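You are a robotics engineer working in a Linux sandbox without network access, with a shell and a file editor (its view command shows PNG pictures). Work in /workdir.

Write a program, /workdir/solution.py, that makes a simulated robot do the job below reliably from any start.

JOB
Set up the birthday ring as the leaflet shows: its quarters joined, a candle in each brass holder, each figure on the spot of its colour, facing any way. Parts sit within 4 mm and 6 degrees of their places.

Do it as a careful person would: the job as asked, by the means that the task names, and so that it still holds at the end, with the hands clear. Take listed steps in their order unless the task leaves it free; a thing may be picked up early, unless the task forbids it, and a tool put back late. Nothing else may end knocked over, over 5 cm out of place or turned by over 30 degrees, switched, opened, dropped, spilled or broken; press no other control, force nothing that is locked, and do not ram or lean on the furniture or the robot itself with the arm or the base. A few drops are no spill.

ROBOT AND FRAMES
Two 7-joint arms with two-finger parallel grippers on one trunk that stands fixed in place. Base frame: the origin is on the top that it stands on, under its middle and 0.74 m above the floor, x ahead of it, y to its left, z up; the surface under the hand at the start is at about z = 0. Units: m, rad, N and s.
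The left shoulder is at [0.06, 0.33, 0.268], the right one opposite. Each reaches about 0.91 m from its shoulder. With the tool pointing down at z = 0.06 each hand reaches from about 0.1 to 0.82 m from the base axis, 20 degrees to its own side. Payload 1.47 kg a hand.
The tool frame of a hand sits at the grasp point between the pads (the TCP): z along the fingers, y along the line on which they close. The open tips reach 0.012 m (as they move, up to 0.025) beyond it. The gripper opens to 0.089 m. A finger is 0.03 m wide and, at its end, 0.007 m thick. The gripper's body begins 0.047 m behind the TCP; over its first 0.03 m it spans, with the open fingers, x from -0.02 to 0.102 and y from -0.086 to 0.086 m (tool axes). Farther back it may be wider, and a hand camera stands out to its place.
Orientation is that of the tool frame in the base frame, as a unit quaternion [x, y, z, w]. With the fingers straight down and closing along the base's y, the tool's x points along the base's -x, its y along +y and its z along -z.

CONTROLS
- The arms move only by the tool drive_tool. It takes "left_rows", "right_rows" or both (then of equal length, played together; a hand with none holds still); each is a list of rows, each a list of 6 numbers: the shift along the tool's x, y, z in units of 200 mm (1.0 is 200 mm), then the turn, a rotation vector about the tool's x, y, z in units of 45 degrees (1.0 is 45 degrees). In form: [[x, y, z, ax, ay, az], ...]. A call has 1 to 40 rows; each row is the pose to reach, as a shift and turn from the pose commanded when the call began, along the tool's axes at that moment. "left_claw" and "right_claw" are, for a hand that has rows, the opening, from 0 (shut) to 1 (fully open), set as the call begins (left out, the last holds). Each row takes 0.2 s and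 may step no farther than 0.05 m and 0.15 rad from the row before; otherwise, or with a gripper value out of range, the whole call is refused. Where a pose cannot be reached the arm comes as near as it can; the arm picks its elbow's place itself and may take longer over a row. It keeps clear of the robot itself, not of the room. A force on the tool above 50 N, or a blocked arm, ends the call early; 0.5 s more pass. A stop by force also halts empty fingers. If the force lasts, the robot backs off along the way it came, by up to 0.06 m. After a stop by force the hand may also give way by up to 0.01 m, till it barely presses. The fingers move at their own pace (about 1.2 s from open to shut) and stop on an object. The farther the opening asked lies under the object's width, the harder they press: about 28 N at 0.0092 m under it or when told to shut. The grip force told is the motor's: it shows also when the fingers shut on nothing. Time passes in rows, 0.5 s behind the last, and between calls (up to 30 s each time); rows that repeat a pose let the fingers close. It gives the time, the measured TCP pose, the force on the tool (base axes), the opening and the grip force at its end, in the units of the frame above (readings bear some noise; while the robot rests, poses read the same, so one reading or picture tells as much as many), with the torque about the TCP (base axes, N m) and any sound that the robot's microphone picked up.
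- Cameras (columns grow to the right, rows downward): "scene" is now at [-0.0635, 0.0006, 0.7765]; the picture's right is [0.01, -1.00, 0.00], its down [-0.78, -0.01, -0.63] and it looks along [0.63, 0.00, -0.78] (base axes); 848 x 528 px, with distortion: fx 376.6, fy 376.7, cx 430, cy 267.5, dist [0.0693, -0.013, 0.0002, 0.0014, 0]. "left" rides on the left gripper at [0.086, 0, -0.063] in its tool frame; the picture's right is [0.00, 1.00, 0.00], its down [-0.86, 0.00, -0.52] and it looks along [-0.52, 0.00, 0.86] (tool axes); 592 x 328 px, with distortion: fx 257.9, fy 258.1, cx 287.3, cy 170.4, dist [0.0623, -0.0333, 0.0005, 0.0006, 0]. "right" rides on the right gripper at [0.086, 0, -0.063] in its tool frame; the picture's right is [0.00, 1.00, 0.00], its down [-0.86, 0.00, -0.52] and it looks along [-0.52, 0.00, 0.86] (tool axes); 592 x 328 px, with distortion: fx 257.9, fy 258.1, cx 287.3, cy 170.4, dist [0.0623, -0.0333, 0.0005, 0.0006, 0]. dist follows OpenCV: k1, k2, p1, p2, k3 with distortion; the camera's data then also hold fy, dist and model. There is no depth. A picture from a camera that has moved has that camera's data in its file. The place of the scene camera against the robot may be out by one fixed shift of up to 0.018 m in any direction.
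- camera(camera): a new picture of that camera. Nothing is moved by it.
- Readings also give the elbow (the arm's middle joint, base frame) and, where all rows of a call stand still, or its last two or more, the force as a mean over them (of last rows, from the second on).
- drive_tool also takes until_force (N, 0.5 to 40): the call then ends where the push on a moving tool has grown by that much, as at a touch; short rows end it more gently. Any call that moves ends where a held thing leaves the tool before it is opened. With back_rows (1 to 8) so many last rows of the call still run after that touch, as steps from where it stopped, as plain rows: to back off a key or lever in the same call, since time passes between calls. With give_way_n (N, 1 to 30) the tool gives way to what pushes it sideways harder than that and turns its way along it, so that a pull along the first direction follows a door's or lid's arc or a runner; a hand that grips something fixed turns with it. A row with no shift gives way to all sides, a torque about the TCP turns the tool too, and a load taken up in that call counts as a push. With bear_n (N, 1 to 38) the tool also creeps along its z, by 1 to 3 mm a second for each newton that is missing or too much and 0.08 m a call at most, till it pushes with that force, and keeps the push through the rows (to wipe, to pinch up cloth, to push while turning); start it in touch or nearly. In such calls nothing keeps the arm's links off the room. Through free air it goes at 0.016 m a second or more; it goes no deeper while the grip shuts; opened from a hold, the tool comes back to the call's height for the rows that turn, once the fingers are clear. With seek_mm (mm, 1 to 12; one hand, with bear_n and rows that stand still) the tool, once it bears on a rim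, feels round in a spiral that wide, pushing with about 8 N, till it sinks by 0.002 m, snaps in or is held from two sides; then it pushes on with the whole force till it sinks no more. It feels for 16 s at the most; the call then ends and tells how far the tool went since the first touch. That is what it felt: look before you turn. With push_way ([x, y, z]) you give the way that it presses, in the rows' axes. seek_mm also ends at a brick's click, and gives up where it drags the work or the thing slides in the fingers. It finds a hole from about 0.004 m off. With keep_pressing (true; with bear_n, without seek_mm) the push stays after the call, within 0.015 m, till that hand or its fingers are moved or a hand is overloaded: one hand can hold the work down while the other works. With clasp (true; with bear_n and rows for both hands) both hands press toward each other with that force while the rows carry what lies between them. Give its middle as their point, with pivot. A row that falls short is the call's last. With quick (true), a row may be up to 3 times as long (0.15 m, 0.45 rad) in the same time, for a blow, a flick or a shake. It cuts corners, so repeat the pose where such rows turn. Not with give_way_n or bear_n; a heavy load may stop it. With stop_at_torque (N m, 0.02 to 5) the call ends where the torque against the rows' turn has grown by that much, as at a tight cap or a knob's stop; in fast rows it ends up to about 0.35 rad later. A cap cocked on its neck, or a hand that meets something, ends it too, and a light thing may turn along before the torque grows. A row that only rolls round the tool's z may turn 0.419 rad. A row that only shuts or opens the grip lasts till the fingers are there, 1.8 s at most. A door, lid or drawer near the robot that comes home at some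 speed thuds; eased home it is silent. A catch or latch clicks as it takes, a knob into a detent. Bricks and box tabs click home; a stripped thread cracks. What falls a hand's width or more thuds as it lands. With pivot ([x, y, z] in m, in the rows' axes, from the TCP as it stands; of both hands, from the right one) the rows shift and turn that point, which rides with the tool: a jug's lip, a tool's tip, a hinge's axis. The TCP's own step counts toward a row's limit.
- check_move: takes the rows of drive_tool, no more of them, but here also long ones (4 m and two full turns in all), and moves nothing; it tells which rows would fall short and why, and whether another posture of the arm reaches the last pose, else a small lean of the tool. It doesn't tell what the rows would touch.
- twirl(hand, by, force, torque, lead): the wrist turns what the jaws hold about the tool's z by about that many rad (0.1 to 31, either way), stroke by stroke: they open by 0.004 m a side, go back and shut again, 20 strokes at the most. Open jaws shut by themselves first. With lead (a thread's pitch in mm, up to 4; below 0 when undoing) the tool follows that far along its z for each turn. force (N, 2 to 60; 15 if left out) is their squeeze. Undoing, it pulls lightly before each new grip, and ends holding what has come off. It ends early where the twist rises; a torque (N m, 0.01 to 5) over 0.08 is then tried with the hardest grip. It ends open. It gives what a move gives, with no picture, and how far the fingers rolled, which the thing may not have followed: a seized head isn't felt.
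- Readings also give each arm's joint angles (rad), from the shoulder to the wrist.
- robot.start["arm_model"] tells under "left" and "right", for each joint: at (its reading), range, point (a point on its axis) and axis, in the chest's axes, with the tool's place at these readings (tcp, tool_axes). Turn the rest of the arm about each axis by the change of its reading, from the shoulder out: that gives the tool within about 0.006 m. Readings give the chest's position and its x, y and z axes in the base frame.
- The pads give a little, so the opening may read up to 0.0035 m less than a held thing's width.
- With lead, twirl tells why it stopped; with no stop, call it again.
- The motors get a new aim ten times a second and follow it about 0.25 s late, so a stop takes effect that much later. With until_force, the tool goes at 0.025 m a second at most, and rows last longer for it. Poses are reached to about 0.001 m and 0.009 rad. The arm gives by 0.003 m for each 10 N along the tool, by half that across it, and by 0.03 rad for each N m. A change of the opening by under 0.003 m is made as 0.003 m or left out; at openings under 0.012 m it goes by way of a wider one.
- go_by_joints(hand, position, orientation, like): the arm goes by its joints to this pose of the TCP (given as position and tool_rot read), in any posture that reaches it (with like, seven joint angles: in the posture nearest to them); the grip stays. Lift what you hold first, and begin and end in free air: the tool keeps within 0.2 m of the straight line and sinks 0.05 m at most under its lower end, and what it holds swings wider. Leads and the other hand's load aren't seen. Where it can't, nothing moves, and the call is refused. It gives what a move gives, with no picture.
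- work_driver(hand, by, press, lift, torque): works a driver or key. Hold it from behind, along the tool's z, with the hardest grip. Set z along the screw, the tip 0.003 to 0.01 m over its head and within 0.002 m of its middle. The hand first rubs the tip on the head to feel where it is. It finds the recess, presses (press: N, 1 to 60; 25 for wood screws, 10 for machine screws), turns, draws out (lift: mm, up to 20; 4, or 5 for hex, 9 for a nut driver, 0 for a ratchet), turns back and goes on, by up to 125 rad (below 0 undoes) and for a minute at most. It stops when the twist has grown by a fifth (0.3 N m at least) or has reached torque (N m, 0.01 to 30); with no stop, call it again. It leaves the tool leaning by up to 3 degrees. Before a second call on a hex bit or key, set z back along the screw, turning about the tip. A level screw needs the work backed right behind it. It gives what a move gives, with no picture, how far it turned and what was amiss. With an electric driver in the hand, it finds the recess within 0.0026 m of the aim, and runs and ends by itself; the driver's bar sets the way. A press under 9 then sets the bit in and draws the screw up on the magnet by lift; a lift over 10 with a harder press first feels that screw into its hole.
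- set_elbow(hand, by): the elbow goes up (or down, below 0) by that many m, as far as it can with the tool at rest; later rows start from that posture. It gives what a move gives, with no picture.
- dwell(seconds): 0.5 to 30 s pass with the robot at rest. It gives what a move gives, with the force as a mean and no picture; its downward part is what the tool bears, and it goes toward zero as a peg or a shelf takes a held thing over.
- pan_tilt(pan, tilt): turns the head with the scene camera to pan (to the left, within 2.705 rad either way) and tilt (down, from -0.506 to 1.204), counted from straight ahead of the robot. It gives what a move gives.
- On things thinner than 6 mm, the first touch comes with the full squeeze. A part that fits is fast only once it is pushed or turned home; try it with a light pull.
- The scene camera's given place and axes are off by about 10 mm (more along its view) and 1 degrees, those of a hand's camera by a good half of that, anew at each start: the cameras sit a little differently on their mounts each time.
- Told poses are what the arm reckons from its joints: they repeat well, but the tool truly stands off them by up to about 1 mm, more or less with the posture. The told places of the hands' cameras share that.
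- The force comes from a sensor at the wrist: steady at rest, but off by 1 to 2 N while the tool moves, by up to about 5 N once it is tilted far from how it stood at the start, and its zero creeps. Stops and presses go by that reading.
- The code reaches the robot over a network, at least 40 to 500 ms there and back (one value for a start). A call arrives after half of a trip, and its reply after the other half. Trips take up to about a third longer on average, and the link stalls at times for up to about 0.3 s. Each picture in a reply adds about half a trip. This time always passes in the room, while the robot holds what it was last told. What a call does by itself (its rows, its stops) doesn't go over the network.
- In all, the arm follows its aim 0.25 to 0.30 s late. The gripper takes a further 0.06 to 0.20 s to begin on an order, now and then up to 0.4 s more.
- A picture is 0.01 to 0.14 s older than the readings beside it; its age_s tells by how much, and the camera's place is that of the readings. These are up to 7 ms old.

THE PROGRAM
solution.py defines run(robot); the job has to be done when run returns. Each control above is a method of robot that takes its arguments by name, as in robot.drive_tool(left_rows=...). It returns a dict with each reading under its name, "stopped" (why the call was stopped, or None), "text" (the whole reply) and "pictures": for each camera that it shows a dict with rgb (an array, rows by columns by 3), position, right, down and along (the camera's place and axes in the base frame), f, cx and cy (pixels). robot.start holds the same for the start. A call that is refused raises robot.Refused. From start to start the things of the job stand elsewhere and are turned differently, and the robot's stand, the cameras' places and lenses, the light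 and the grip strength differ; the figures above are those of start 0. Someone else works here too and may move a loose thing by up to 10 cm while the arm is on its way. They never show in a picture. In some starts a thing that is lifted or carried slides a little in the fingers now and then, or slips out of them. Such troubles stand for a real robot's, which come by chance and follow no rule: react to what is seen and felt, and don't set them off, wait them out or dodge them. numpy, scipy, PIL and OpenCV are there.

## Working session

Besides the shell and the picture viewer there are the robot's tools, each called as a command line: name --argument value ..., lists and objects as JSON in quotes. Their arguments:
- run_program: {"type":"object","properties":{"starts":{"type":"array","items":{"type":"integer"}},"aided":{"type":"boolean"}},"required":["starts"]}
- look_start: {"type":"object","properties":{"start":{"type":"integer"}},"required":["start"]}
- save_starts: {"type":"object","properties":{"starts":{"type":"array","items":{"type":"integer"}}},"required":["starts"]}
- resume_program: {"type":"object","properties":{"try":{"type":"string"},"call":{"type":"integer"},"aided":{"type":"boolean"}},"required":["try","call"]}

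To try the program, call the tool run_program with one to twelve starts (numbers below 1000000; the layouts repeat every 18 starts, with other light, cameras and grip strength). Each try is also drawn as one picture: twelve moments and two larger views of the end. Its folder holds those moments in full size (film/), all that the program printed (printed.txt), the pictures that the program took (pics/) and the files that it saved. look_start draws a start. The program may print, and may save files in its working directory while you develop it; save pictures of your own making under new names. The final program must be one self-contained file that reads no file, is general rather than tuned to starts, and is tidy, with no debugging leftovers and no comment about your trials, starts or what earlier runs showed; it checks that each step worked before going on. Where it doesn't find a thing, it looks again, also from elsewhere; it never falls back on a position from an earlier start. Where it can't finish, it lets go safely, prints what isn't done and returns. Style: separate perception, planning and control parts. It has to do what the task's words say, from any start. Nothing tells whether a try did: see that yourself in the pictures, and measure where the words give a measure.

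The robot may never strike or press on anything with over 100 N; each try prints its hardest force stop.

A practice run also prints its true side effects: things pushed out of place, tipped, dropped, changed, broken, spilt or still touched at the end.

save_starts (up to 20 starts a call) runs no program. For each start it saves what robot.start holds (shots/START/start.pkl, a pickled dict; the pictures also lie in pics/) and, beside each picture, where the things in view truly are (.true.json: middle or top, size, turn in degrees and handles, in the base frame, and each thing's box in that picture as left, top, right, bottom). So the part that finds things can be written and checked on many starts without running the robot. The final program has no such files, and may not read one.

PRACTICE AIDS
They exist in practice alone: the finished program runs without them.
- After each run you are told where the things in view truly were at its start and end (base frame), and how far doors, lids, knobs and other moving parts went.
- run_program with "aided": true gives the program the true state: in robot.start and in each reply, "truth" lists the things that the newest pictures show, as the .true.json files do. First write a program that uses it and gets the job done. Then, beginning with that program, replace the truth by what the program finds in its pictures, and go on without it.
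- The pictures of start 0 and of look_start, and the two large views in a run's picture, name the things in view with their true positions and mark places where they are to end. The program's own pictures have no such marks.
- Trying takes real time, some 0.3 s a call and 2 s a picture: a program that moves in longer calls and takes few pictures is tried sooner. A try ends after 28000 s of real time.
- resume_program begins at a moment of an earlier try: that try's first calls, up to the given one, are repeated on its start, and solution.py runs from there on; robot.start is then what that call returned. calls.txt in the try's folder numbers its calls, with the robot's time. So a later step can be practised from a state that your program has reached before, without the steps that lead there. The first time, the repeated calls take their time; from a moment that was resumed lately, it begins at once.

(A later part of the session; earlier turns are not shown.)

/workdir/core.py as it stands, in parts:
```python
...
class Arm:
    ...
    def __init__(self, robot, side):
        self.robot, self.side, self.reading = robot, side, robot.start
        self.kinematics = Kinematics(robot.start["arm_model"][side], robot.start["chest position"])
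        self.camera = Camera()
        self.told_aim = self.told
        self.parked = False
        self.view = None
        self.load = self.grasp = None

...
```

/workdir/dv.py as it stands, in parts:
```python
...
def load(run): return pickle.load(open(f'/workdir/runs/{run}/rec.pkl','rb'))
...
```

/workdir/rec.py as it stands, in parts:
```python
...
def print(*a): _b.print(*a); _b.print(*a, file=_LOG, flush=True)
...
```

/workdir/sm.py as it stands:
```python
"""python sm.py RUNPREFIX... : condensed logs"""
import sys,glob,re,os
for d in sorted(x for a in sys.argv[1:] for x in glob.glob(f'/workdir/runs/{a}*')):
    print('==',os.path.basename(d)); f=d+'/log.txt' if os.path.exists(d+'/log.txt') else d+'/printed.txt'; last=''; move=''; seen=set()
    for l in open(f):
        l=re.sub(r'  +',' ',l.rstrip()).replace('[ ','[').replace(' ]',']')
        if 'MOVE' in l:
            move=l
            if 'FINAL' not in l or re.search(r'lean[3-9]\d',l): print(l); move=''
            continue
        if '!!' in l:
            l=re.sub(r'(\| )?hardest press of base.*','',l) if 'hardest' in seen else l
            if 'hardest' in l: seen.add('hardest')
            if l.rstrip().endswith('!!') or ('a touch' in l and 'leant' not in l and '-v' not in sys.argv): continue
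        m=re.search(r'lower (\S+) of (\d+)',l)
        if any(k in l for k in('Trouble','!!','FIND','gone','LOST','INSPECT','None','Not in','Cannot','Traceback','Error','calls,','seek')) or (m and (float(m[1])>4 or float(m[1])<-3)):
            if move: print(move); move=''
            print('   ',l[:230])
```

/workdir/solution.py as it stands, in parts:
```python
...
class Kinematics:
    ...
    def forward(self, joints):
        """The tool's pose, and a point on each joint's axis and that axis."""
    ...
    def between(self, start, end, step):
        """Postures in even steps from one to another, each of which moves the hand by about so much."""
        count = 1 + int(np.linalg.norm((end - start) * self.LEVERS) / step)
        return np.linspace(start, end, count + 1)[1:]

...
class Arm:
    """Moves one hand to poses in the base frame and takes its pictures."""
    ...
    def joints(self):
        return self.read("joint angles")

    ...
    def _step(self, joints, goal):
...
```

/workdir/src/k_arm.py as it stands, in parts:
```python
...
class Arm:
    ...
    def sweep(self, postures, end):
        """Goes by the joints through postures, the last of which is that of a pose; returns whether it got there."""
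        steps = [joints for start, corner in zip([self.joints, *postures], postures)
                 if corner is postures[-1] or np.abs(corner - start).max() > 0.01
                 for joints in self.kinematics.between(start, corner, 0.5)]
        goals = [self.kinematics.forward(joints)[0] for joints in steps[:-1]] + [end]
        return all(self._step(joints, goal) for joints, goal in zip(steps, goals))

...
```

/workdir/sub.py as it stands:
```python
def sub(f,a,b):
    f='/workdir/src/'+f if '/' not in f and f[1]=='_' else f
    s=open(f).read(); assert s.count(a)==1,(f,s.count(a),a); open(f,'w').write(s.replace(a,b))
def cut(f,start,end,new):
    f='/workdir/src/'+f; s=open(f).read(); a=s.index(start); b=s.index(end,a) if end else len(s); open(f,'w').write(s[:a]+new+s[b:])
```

```bash
cd /workdir && cat x_lean.py; cat runs/029_start111/printed.txt; cat runs/028_start111/printed.txt; sed -n 305,322p runs/026_start111/calls.txt | cut -c1-260; cat dv.py | head -60
```

```text
def _exp(job):
    _restore(job)
    left,right=job.pilot.arms; K=left.kinematics
    job.pilot.park(right)
    a=np.array([0.012,0.794,-0.012,1.119,-0.29,1.66,-0.58]); b=np.array([0.0944,0.7519,0.3385,1.2486,0.251,1.3954,1.0873])
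    def to(j,name):
        t=left.reading['time_s']; left._step(j,K.forward(j)[0])
        _p('RES',name,'leant' in left.reading['text'],f'{left.reading["time_s"]-t:.1f}s',left.joints.round(3),(left.joints-j).round(3))
    up=np.eye(7)[1]*0.3
    left.set_gap(0.012)
    to(np.array([0.0,0.2,0,1.7,0,1.4,0]),'hub'); to(a-up,'over a'); to(a,'a')
    to(b,'a->b'); to(a,'b->a')
    to((a+b)/2,'a->half'); to(b,'half->b'); to((a+b)/2,'b->half'); to(a,'half->a')
    to(b,'a->b again')
    to(b-up/6,'b up'); to(a-up/6,'b->a, 0.05 higher'); to(b-up/6,'a->b, 0.05 higher')
    to(b-up,'over b')
Job.build=_exp
Job.finish=lambda job:None
start 612.0 [0.017, 0.796, -0.023, 1.119, -0.288, 1.656, -0.586] []
dwell 613.8 [0.017, 0.796, -0.023, 1.119, -0.288, 1.656, -0.586] []
0.1 614.9 [0.044, 0.791, -0.012, 1.131, -0.22, 1.628, -0.429] []
0.25 617.0 [0.035, 0.78, 0.07, 1.157, -0.15, 1.587, -0.171] []
0.5 618.5 [0.054, 0.77, 0.164, 1.187, -0.023, 1.522, 0.25] []
0.75 620.0 [0.087, 0.764, 0.232, 1.208, 0.124, 1.468, 0.665] []
1 621.4 [0.099, 0.75, 0.332, 1.248, 0.255, 1.398, 1.086] []
there 614.9 [0.106, 0.749, 0.319, 1.251, 0.264, 1.393, 1.077] ['the left upper arm leant on something, up to 11 N']
back 617.7 [0.01, 0.798, -0.012, 1.112, -0.288, 1.662, -0.585] []
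there 620.6 [0.11, 0.747, 0.312, 1.251, 0.269, 1.395, 1.075] []
back 623.4 [0.003, 0.799, 0.0, 1.112, -0.295, 1.662, -0.579] []
305 608.0 s camera
306 611.9 s drive_tool
307 612.2 s camera
308 614.7 s drive_tool
309 615.9 s drive_tool
310 617.5 s drive_tool
311 617.7 s camera
312 622.5 s drive_tool
313 625.4 s go_by_joints
314 627.4 s drive_tool
315 629.9 s go_by_joints
316 632.4 s go_by_joints
317 636.6 s drive_tool
318 636.9 s camera
319 639.0 s drive_tool
320 640.7 s drive_tool
321 642.1 s drive_tool
322 646.7 s drive_tool
"""development helpers"""
import pickle, glob, json, time, sys
from scipy.spatial.distance import cdist
from core import *
import core
from mont import mont
np.set_printoptions(precision=4,suppress=True,linewidth=200)
def toolpose(r,h): return pose(r[h+'_position'],Rotation.from_quat(r[h+'_tool_rot']).as_matrix())
def views_of(log,cams=None):
    cams=cams or {'left':Camera(),'right':Camera()}
    return [View(p,cams[h],toolpose(r,h),r[h+'_finger_gap']) for h,r,p in log],cams
def bgr(v): return np.clip(v.rgb[:,:,::-1],0,255).astype(np.uint8).copy()
def overlay(v,items,s=2,occl=True,crop=None):
    im=cv2.resize(bgr(v),None,fx=s,fy=s,interpolation=cv2.INTER_CUBIC)
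    for k,(sh,T) in enumerate(items):
        o=visible_outline(v,sh,T,[it for j,it in enumerate(items) if j!=k] if occl else [])
        if len(o.points):
            for u in v.project(apply(T,o.points))[0]:
                cv2.circle(im,tuple(((u+.5)*s*16-8).astype(int)),10,(255,255,0),-1,cv2.LINE_AA,4)
    if crop is not None:
        u=((v.project(crop[0])[0]+.5)*s).astype(int); r=crop[1]
        im=cv2.getRectSubPix(im,(2*r,2*r),(float(u[0]),float(u[1])))
    return im
def labels(v,items):
    H,W=v.valid.shape
    uu,vv=np.meshgrid(np.arange(W),np.arange(H))
    d=np.stack([(uu-v.centre[0])/v.focal[0],(vv-v.centre[1])/v.focal[1],np.ones((H,W))],-1)@v.T[:3,:3].T
    dep=np.full((H,W),np.inf); lab=np.full((H,W),-1); own=np.full((H,W),-1)
    for k,(sh,T) in enumerate([*items,v.fingers]):
        m=v.cover(sh,T,1)
        if not m.any(): continue
        dd=d[m]@T[:3,:3]; o=apply(inverse(T),v.T[:3,3])
        z,ma=map(np.concatenate,zip(*[sh.cast(o,dd[i:i+8000]) for i in range(0,len(dd),8000)]))
        b=z<dep[m]; idx=tuple(a[b] for a in np.nonzero(m)); dep[idx]=z[b]; lab[idx]=ma[b]; own[idx]=k
    return lab,own,d
def gmm(X,k,it=25,seed=0):
    from scipy.cluster.vq import kmeans2
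    rng=np.random.default_rng(seed); X=X[rng.permutation(len(X))[:30000]].astype(float)
    l=kmeans2(X*[1,1,.4],k,minit='++',seed=seed)[1] if k>1 else np.zeros(len(X),int)
    R=np.eye(k)[l]; U=np.ones_like(R)
    for _ in range(it):
        out=[];P=[];Us=[]
        for j in range(k):
            w=R[:,j]*U[:,j]; m=w@X/w.sum(); C=((X-m).T*w)@(X-m)/R[:,j].sum()+np.diag([.018,.018,.06])**2
            Lc=np.linalg.cholesky(C); d=(((X-m)@np.linalg.inv(Lc).T)**2).sum(1)
            P.append(R[:,j].mean()*(1+d/10)**-6.5/np.prod(np.diag(Lc))); Us.append(13/(10+d)); out.append((m,Lc,R[:,j].mean()))
        P=np.array(P).T; R=P/P.sum(1,keepdims=True); U=np.array(Us).T
    return out
def write_colours(S,K):
    lines=[]
    for name in MATERIALS:
        if name not in S: continue
        X=np.concatenate(S[name])
        for m,Lc,w in gmm(X,K.get(name,1)):
            print(name,len(X),round(w,2),m)
            if w>0.04: lines.append(f'    ("{name}", {tuple(int(round(a*1000)) for a in m)}, {tuple(int(round(a*1000)) for a in Lc[np.tril_indices(3)])}),')
    open('/workdir/src/c_colours.py','w').write('''
# =============================================================================
# Perception: colours and views
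# =============================================================================
```

```bash
cd /workdir && cat > x_half.py <<'E'
import numpy as np
def run(robot):
    a=Arm(robot,'left'); K=a.kinematics
    import pickle
    log=pickle.load(open('/workdir/runs/026_start111/rec.pkl','rb')) if False else None
    s=a.joints; b=np.array([0.0944,0.7519,0.3385,1.2486,0.251,1.3954,1.0873])
    for j in K.between(s,b,0.25):
        r=a._step(j,K.forward(j)[0])
        print(r,a.reading['time_s'],a.joints.round(3).tolist(),[l for l in a.reading['text'].split('\n') if 'leant' in l])
E
ls runs/029_start111; cat runs/029_start111/solution.py 2>/dev/null | tail -30; cat build.py
```

```text
calls.txt
film
film.png
printed.txt
solution.py

def run(robot):
    def show(name, r): print(name, r["time_s"], r["left_joint angles"], [l for l in r["text"].split("\n") if "leant" in l])
    show("start", robot.start)
    show("dwell", robot.dwell(seconds=1))
    for name, kw in [(0.1, {'hand': 'left', 'position': [0.6288282132505436, 0.36583220499897284, 0.14110019481820302], 'orientation': [0.9438957545824229, -0.23753396597158669, -0.2189107023894088, -0.06867695297887924], 'like': [0.020238697945144782, 0.789785584998118, 0.023051746221475784, 1.1319615556947236, -0.23679332846524564, 1.6299438982440586, -0.4177745053524212]}), (0.25, {'hand': 'left', 'position': [0.6315274270656829, 0.3118042117935917, 0.1334817595631277], 'orientation': [0.9703189301787298, -0.14199856041458506, -0.19102755659057494, -0.04273236712405816], 'like': [0.032596744862861946, 0.7834639624952949, 0.07562936555368946, 1.1514038892368088, -0.1554833211631141, 1.5908597456101465, -0.16693626338105322]}), (0.5, {'hand': 'left', 'position': [0.6285884555700587, 0.2208426464684921, 0.13025450935348926], 'orientation':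 [0.9846597737524454, 0.028046497334697412, -0.17189314447582302, 0.010548498625474419], 'like': [0.053193489725723894, 0.7729279249905898, 0.1632587311073789, 1.1838077784736174, -0.019966642326228246, 1.5257194912202934, 0.25112747323789353]}), (0.75, {'hand': 'left', 'position': [0.6166126965701494, 0.1314738245033768, 0.13824094146308047], 'orientation': [0.9587940965876707, 0.20262661013660593, -0.18890210560774132, 0.06302643659721054], 'like': [0.07379023458858584, 0.7623918874858847, 0.25088809666106837, 1.216211667710426, 0.1155500365106576, 1.46057923683044, 0.6691912098568402]}), (1, {'hand': 'left', 'position': [0.5963417684820357, 0.04646500689673466, 0.15624336647263148], 'orientation': [0.8919888247649183, 0.37073270835557237, -0.2388322744611473, 0.09935965038966961], 'like': [0.09438697945144779, 0.7518558499811796, 0.3385174622147578, 1.2486155569472348, 0.2510667153475435, 1.3954389824405866, 1.087254946475787]})]:
        show(name, robot.go_by_joints(**kw))
"""python build.py [extra.py ...] [RUN:CALL] : concatenates src/*.py (and extras; RUN:CALL embeds a snapshot to resume from)"""
import sys,glob,pickle,base64
core=''.join(open(f).read() for f in sorted(glob.glob('/workdir/src/*.py')))
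open('/workdir/core.py','w').write(core)
extra=''
for a in sys.argv[1:]:
    if ':' in a:
        run,call=a.split(':'); snaps=pickle.load(open(f'/workdir/runs/{run}/snaps.pkl','rb'))
        snap=[s for s in snaps if s['call']==int(call)][0]
        extra+=f"import base64\n_STATE = _pickle.loads(base64.b64decode({base64.b64encode(pickle.dumps(snap))!r}))\n"
    else: extra+=open(a).read()
open('/workdir/solution.py','w').write(core+extra)
```

```bash
cd /workdir && cat > x_half.py <<'E'
def run(robot):
    start = dict(_START, **robot.start)
    class R:
        Refused = robot.Refused
        go_by_joints = staticmethod(robot.go_by_joints)
    R.start = start
    a=Arm(R,'left'); K=a.kinematics
    s=a.joints; b=np.array([0.0944,0.7519,0.3385,1.2486,0.251,1.3954,1.0873])
    print(s)
    for j in K.between(s,b,0.25):
        r=a._step(j,K.forward(j)[0])
        print(r,a.reading['time_s'],a.joints.round(3).tolist(),[l for l in a.reading['text'].split('\n') if 'leant' in l])
E
python - <<'E'
import pickle
log=pickle.load(open('/workdir/runs/026_start111/rec.pkl','rb'))
st=log[0][2]
print(st.keys())
open('/workdir/x_start.py','w').write('\n_START = '+repr({k:st[k] for k in ('arm_model','chest position')})+'\n')
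E
head -c 600 x_start.py; python build.py x_start.py x_half.py && python -c "import solution"
```

```text
dict_keys(['stopped', 'text', 'time_s', 'left_position', 'left_tool_rot', 'left_ft_force', 'left_moment', 'left_finger_gap', 'left_grip_force', 'left_joint angles', 'left_elbow', 'right_position', 'right_tool_rot', 'right_ft_force', 'right_moment', 'right_finger_gap', 'right_grip_force', 'right_joint angles', 'right_elbow', 'chest position', 'chest axes', 'head pan, tilt', 'pictures', 'arm_model'])

_START = {'arm_model': {'left': {'at': [1.00688, -0.63355, -0.89186, 2.14675, -0.48014, 1.44513, -2.84977], 'range': [[-3.05433, 3.05433], [-2.02458, 2.05949], [-3.05433, 3.05433], [-0.05236, 3.15905], [-3.05433, 3.05433], [-1.65806, 3.10669], [-3.05433, 3.05433]], 'point': [[0.06, 0.33, 0.0], [0.06, 0.33, 0.0], [-0.0327, 0.4766, 0.2362], [0.016, 0.476, 0.2557], [0.3603, 0.4113, 0.2802], [0.3603, 0.4113, 0.2802], [0.4329, 0.3894, 0.1831]], 'axis': [[0.0, 0.0, -1.0], [0.8452, 0.5344, 0.0], [0.3164, -0.5004, -0.8059], [0.1956, 0.8657, -0.4607], [-0.9508, 0.2825, 0.1271], [0.2845, 0.9587, -0.002
```

resume_program --try "026_start111" --call 312

```text
start 111: the program ran to its end; ended at 617 s after 2 calls; force stops 0; side effects: br tree is still touched; picture: runs/030_start111/film.png
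truly, at the start (base frame, m): blue ring quarter middle [0.487, 0.004, 0.01], turned -39.0 degrees; green ring quarter middle [0.716, -0.167, 0.019], turned -108.0 degrees; yellow ring quarter middle [0.455, -0.204, 0.019], turned 89.0 degrees; red ring quarter middle [0.56, -0.278, 0.019], turned 88.0 degrees; brass candle holder middle [0.658, 0.169, 0.021], turned 91.0 degrees; beeswax candle middle [0.436, 0.166, 0.05], turned 91.0 degrees; brass candle holder middle [0.657, 0.231, 0.021], turned 91.0 degrees; beeswax candle middle [0.435, 0.228, 0.05], turned 91.0 degrees; brass candle holder middle [0.712, 0.414, 0.015], turned -152.0 degrees; beeswax candle middle [0.434, 0.29, 0.05], turned 91.0 degrees; brass candle holder middle [0.712, 0.353, 0.015], turned -84.0 degrees; beeswax candle middle [0.433, 0.352, 0.05], turned 91.0 degrees; wooden number four middle [0.509, 0.229, 0.042], turned 91.0 degrees; wooden sailing boat middle [0.584, 0.168, 0.042], turned 91.0 degrees; wooden fish middle [0.507, 0.353, 0.032], turned 91.0 degrees; wooden lighthouse middle [0.582, 0.292, 0.044], turned 91.0 degrees
truly, at the end (base frame, m): blue ring quarter middle [0.509, 0.071, 0.01], turned -8.0 degrees; green ring quarter middle [0.581, -0.061, 0.01], turned -121.0 degrees; yellow ring quarter middle [0.448, -0.096, 0.01], turned 150.0 degrees; red ring quarter middle [0.412, 0.037, 0.026], turned 60.0 degrees; brass candle holder middle [0.442, -0.106, 0.022], turned 7.0 degrees; beeswax candle middle [0.436, 0.166, 0.05], turned 91.0 degrees; brass candle holder middle [0.592, -0.068, 0.022], turned 83.0 degrees; beeswax candle middle [0.435, 0.228, 0.05], turned 91.0 degrees; brass candle holder middle [0.712, 0.414, 0.015], turned -152.0 degrees; beeswax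 candle middle [0.434, 0.29, 0.05], turned 91.0 degrees; brass candle holder middle [0.401, 0.043, 0.037], turned -132.0 degrees; beeswax candle middle [0.433, 0.352, 0.05], turned 91.0 degrees; wooden number four middle [0.509, 0.229, 0.042], turned 91.0 degrees; wooden sailing boat middle [0.607, -0.013, 0.043], turned 150.0 degrees; wooden fish middle [0.507, 0.353, 0.032], turned 91.0 degrees; wooden lighthouse middle [0.582, 0.292, 0.044], turned 91.0 degrees
[ 0.017  0.796 -0.023  1.119 -0.288  1.656 -0.586]
True 614.8 [0.065, 0.775, 0.141, 1.183, -0.009, 1.527, 0.239] []
True 616.7 [0.103, 0.756, 0.326, 1.239, 0.26, 1.405, 1.082] []
```

View /workdir/runs/030_start111/film.png

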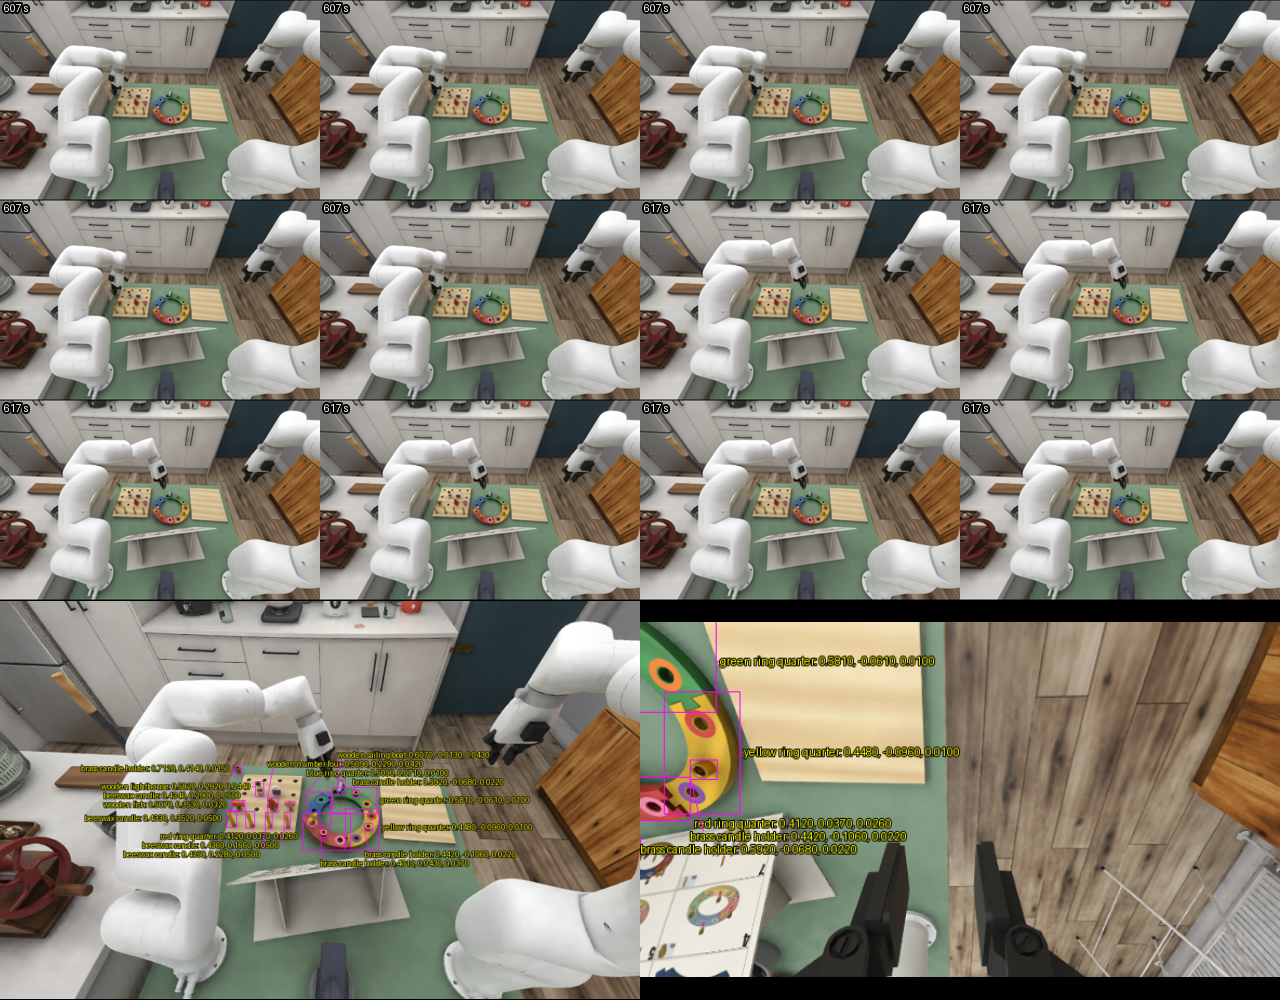

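```bash
cd /workdir && python sm.py 026_start111; grep -n "" runs/026_start111/log.txt | sed -n '95,175p' | cut -c1-200
```

```text
== 026_start111
    [61] FIND 17 views 132s
[161] MOVE holder l c0.3 (g0.0 p0.1 r0.1) w21 [0.71 0.414 0.042] az11 lean1 -> [0.592 -0.068 0.047] az-30 lean0 FINAL t=311
    [166] refit holder LOST
    [166] gone [('holder', array([0.711, 0.414, 0.015]))]
    Trouble: the holder is not where it was.
    [176] FIND 4 views 1s holder:0.81@[0.732 0.36 0.01]/75
[211] MOVE holder l c5.5 (g0.0 p1.7 r0.0) w21 [0.731 0.373 0.031] az93 lean15 -> [0.626 0.092 0.032] az30 lean60 tilt0 t=416
    [211] !! draw back left [0.443 -0.107 0.143] az-105 lean0
    [212] !! draw back left [0.434 -0.095 0.174] az-105 lean0
    [213] !! draw back left [0.425 -0.084 0.204] az-105 lean1
    Trouble: there is no free way for the left hand.
[223] MOVE holder l c6.6 (g1.2 p0.6 r1.2) w21 [0.725 0.368 0.036] az-94 lean28 -> [0.517 -0.22 0.038] az180 lean50 tilt0 t=437
[266] MOVE star l c1.0 (g0.0 p0.0 r0.0) w12 [0.507 0.29 0.062] az-89 lean0 -> [0.442 0.083 0.062] az-30 lean0 FINAL t=524
    [279] sweep l 1/1 2.9s [0.3 0.04 0.27 2.21 -0.01 0.89 0.06] (-0.7 -0.5 0.2)(0.0 0.1 -0.2) !! joints off 0.27
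[303] MOVE tree l c2.7 (g0.0 p0.8 r0.0) w12 [0.61 0.412 0.054] az-35 lean30 -> [0.597 0.046 0.06] az45 lean30 FINAL t=604
    [313] !! the left upper arm leant on something, up to 15 N
    Trouble: the left hand was stopped on its way.
[332] MOVE tree r c0.8 (g0.0 p0.0 r0.0) w12 [0.484 -0.22 0.065] az16 lean0 -> [0.593 0.042 0.062] az30 lean0 FINAL t=660
    [335] sweep r 1/1 139.5s [0.01 -0.02 0.24 2.26 0.01 0.9 -0.03] (0.8 -1.3 -0.4)(0.1 0.0 -0.2) !! joints off 0.25
    [351] lower 5.8 of 14 gap 0.0117 off (0.2 0.2)
    [355] held None
    Trouble: the tree does not sit in the fingers as it should.
    [361] held None
    [364] lower 12.1 of 0 gap 0.0117 off (0.4 0.1)
[470] MOVE fish l c0.2 (g0.0 p0.0 r0.0) w12 [0.506 0.352 0.062] az-89 lean1 -> [0.545 -0.113 0.062] az-44 lean0 FINAL t=941
    [472] sweep l 1/2 4.7s [0.22 0.02 -0.27 2.23 0.01 0.9 -1.61] (-0.3 0.4 -0.2)(-0.2 -0.2 0.3) !! joints off 0.27
[489] MOVE candle l c0.0 (g0.0 p0.0 r0.0) w12 [0.435 0.227 0.071] az-18 lean0 -> [0.394 0.039 0.087] az-45 lean0 FINAL t=980
    [500] sweep l 1/1 1.6s [0.47 -0.04 0.24 2.22 0.01 0.96 -0.07] (-0.7 -0.7 0.4)(-0.0 -0.1 -0.1) !! joints off 0.25
[543] MOVE candle l c0.1 (g0.0 p0.0 r0.0) w12 [0.432 0.35 0.071] az9 lean0 -> [0.584 -0.072 0.088] az-44 lean0 FINAL t=1095
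    [562] INSPECT
    579 calls, 172 pictures, 2283s real, cpu 74s
95:[161]     refit holder (-1.1 0.2 -0.0)(0.1 -0.0 -0.0) 0.78
96:[161]     misfit (0.5 -0.0 0.1)
97:[161] MOVE holder l c0.3 (g0.0 p0.1 r0.1) w21 [0.71  0.414 0.042] az11 lean1 -> [ 0.592 -0.068  0.047] az-30 lean0 FINAL t=311
98:[163]     sweep l 1/2 4.3s [ 0.19  0.65 -0.34  1.49  0.23  1.03  0.  ] (0.4 -1.1 0.3)(-0.2 0.1 -0.0) 
99:[164]     refit holder (0.0 0.0 -0.0)(-0.5 0.7 0.0) 0.79
100:[166]     refit holder LOST
101:[166]     gone [('holder', array([0.711, 0.414, 0.015]))]
102:Trouble: the holder is not where it was.
103:[168]     sweep l 1/1 3.7s [ 0.07  0.74 -0.32  1.23  0.23  1.2   1.98] (0.2 -0.1 0.4)(0.0 -0.3 0.2) 
104:[171]     sweep l 1/1 2.9s [ 0.04  0.74 -0.27  1.23  0.19  1.2   0.6 ] (0.1 -0.2 0.5)(0.0 0.0 -0.2) 
105:[173]     sweep l 1/1 2.9s [ 0.04  0.74 -0.27  1.23  0.2   1.2  -0.8 ] (0.1 0.5 -0.2)(-0.1 -0.1 -0.1) 
106:[175]     sweep l 1/1 3.0s [ 0.03  0.74 -0.25  1.23  0.18  1.2  -2.19] (0.3 -0.0 0.1)(-0.1 -0.1 -0.2) 
107:[176]     refit tree (1.0 0.5 0.8)(-0.6 -0.2 -0.2) 0.91
108:[176] FIND 4 views 1s holder:0.81@[0.732 0.36  0.01 ]/75
109:[176] MOVE holder l c1.0 (g0.0 p0.8 r0.1) w21 [0.656 0.231 0.047] az-12 lean0 -> [ 0.592 -0.068  0.047] az-30 lean0 FINAL t=339
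110:[177]     sweep l 1/1 5.0s [ 0.18  0.53 -0.01  1.57  0.    1.05 -0.05] (0.4 -0.3 0.6)(0.1 0.2 0.1) 
111:[179]     refit holder (0.2 -0.1 -0.0)(-0.1 0.2 0.0) 0.86
112:[181]     refit holder (-0.1 0.3 -0.1)(-0.0 0.0 0.0) 0.82
113:[185]     held (-0.3 0.6 -0.0)(0.2 -0.2 0.1) 0.71
114:[187]     sweep l 1/1 2.4s [ 0.64  0.76  0.    1.19 -0.    1.19  0.13] (0.5 1.1 0.3)(0.1 -0.1 0.2) 
115:[189]     held (-0.5 0.1 0.2)(-0.2 -1.2 -0.0) 0.79
116:[189]     refit green (0.4 0.1 -0.7)(-0.0 -0.2 -0.2) 0.94
117:[191]     press give_way_n (0.6 0.1 -15.6) 0.3deg F(-0.6 0.4 5.5)
118:[191]     lower 1.9 of 14 gap 0.0195 off (1.3 -0.6)
119:[194]     refit green (0.1 -0.5 0.3)(0.0 0.1 -0.1) 0.95
120:[194]     refit holder (-1.6 0.5 -0.0)(0.4 0.1 -0.0) 0.91
121:[194]     misfit (0.2 -0.0 0.0)
122:[194] MOVE holder l c1.2 (g0.0 p0.9 r0.2) w21 [0.657 0.169 0.048] az-19 lean0 -> [ 0.443 -0.108  0.047] az-105 lean0 FINAL t=379
123:[195]     sweep l 1/1 3.4s [ 0.26  0.58  0.01  1.5   0.    1.07 -0.07] (-0.1 -1.1 -0.2)(-0.2 0.2 0.0) 
124:[196]     refit holder (0.3 -0.0 -0.0)(0.3 0.4 -0.0) 0.84
125:[198]     refit holder (-0.2 0.2 -0.1)(0.0 0.0 -0.0) 0.82
126:[202]     held (-0.2 0.7 -0.0)(0.1 0.1 -0.1) 0.77
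127:[204]     sweep l 1/1 2.1s [ 0.86  0.45 -0.    1.69  0.    1.   -0.98] (-0.2 0.0 0.3)(0.2 -0.0 0.2) 
128:[206]     held (-0.5 0.0 0.3)(-0.4 -0.9 -0.0) 0.83
129:[206]     refit yellow (0.0 0.8 -0.6)(-0.1 0.1 0.1) 0.70
130:[208]     press give_way_n (-0.1 -0.7 -16.1) 0.2deg F(0.0 0.3 4.4)
131:[208]     lower 1.2 of 14 gap 0.0191 off (-0.9 -1.0)
132:[211]     refit yellow (0.4 -0.8 -0.2)(0.1 0.0 0.2) 0.61
133:[211]     refit holder (-1.0 -0.0 -0.0)(0.1 0.2 0.0) 0.62
134:[211]     misfit (0.6 -0.0 0.0)
135:[211] MOVE holder l c5.5 (g0.0 p1.7 r0.0) w21 [0.731 0.373 0.031] az93 lean15 -> [0.626 0.092 0.032] az30 lean60 tilt0 t=416
136:[211]     !! draw back left [ 0.443 -0.107  0.143] az-105 lean0
137:[212]     !! draw back left [ 0.434 -0.095  0.174] az-105 lean0
138:[213]     !! draw back left [ 0.425 -0.084  0.204] az-105 lean1
139:Trouble: there is no free way for the left hand.
140:[215]     sweep l 1/1 2.5s [ 0.8   0.3   0.05  1.89 -0.02  0.95 -2.09] (-0.1 -0.5 -0.2)(0.1 0.1 -0.3) 
141:[218]     sweep l 1/1 2.9s [ 0.87  0.3  -0.03  1.89  0.02  0.95 -0.71] (0.5 -0.0 0.6)(-0.1 0.2 -0.2) 
142:[220]     sweep l 1/1 3.0s [ 0.87  0.3  -0.02  1.9   0.01  0.95  0.69] (0.0 0.6 0.3)(-0.1 0.1 -0.0) 
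143:[222]     sweep l 1/1 2.9s [ 0.87  0.3  -0.03  1.89  0.01  0.95  2.09] (0.5 0.3 0.3)(-0.1 -0.1 -0.0) 
144:[223]     refit red (-0.3 0.2 -0.1)(-0.2 -0.2 0.2) 0.94
145:[223]     refit yellow (-0.1 -0.5 1.1)(-0.1 0.0 -0.0) 0.76
146:[223]     refit holder (0.3 -0.1 1.4)(1.1 0.3 0.0) 0.86
147:[223]     refit holder (0.1 0.2 0.8)(-0.4 0.2 -0.0) 0.61
148:[223] MOVE holder l c6.6 (g1.2 p0.6 r1.2) w21 [0.725 0.368 0.036] az-94 lean28 -> [ 0.517 -0.22   0.038] az180 lean50 tilt0 t=437
149:[226]     sweep l 1/3 9.9s [ 0.02  0.69 -0.28  1.44  0.78  1.02 -2.26] (-0.3 -0.2 -0.4)(-0.2 -0.1 0.1) 
150:[228]     refit holder (0.3 -0.2 -0.1)(-1.4 0.0 -0.4) 0.84
151:[230]     refit holder (-0.4 0.0 -0.2)(-2.4 -0.2 0.2) 0.72
152:[234]     held (-0.4 0.8 -0.1)(-0.6 0.2 0.4) 0.70
153:[237]     sweep l 1/2 4.2s [ 1.11  0.72 -0.1   1.5  -1.11  0.75 -1.3 ] (0.2 0.6 0.1)(0.0 -0.2 0.0) 
154:[239]     held (-0.3 -0.1 0.3)(-0.1 0.5 0.2) 0.70
155:[241]     lower 0.8 of 0 gap 0.0195 off (-1.4 0.6)
156:[244]     refit holder (-1.3 -0.9 -0.1)(-0.2 -0.3 0.0) 0.72
157:[244] MOVE holder r c1.1 (g0.0 p0.0 r0.3) w21 [ 0.54 -0.22  0.05] az15 lean0 -> [0.551 0.081 0.047] az45 lean0 FINAL t=481
158:[247]     sweep l 1/3 5.8s [-0.19 -0.32  0.    2.11  0.    1.35 -0.18] (0.3 -1.7 -0.9)(-0.1 -0.5 0.2) 
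159:[248]     sweep r 1/1 218.7s [ 0.22  0.17  0.01  2.08  0.    0.89 -0.04] (-0.1 0.6 -0.0)(0.1 0.0 0.3) 
160:[250]     refit holder (-1.8 -1.2 -0.0)(0.0 0.1 -0.0) 0.79
161:[252]     refit holder (-0.2 -0.1 -0.1)(-0.1 -0.0 0.0) 0.80
162:[256]     held (0.4 0.6 0.2)(-0.0 -0.8 -0.1) 0.79
163:[259]     sweep r 1/2 2.9s [ 0.69  0.66  0.01  1.35 -0.01  1.13 -0.09] (-0.4 0.4 -0.7)(-0.1 -0.0 0.1) 
164:[261]     held (-0.1 0.0 0.1)(0.1 -0.8 0.1) 0.85
165:[261]     refit blue (2.0 0.8 0.8)(0.1 -0.2 -0.3) 0.92
166:[263]     press give_way_n (0.1 -0.3 -17.0) 0.3deg F(-0.4 0.3 4.0)
167:[263]     lower 0.7 of 14 gap 0.0207 off (0.5 -0.3)
168:[266]     refit blue (-0.1 0.5 -0.2)(-0.1 0.0 0.2) 0.93
169:[266]     refit holder (-0.1 -0.8 0.0)(-0.0 0.2 -0.0) 0.81
170:[266]     misfit (0.2 0.0 0.0)
171:[266] MOVE star l c1.0 (g0.0 p0.0 r0.0) w12 [0.507 0.29  0.062] az-89 lean0 -> [0.442 0.083 0.062] az-30 lean0 FINAL t=524
172:[268]     sweep r 1/2 4.6s [-0.22 -0.11  0.02  1.95  0.    1.29 -0.2 ] (-1.0 0.8 -0.2)(0.0 -0.1 0.0) 
173:[269]     sweep l 1/1 44.7s [ 0.04  0.02  0.05  2.24  0.    0.88 -1.47] (-0.0 0.2 -0.5)(-0.3 -0.1 -0.0) 
174:[271]     refit star (-0.4 0.2 0.1)(-0.1 0.0 0.1) 0.81
175:[273]     refit star (-0.1 0.8 0.1)(0.0 -0.0 0.0) 0.72
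```

```bash
cd /workdir && python - <<'E'
from sub import sub
sub('k_arm.py','self.kinematics.between(start, corner, 0.5)]','self.kinematics.between(start, corner, 0.25)]')
E
rm -rf bak/src12; cp -r src bak/src12; python build.py && python -c "import solution" && diff -r bak/src11 src; grep -n "open(\|pickle\|_p(" solution.py; tail -12 solution.py
```

```text
diff -r bak/src11/k_arm.py src/k_arm.py
86c86
<                  for joints in self.kinematics.between(start, corner, 0.5)]
---
>                  for joints in self.kinematics.between(start, corner, 0.25)]
        undone = [part.kind + (" quarter" if part.kind in QUARTERS else "")
                  for part in self.scene.parts if not part.placed]
        print("Not in place: " + ", ".join(undone) + "." if undone else "The birthday ring is set up.")


def run(robot):
    job = Job(robot)
    try:
        job.build()
    except (Mishap, robot.Refused) as reason:
        print(f"Cannot go on: {reason}.")
    job.finish()
```

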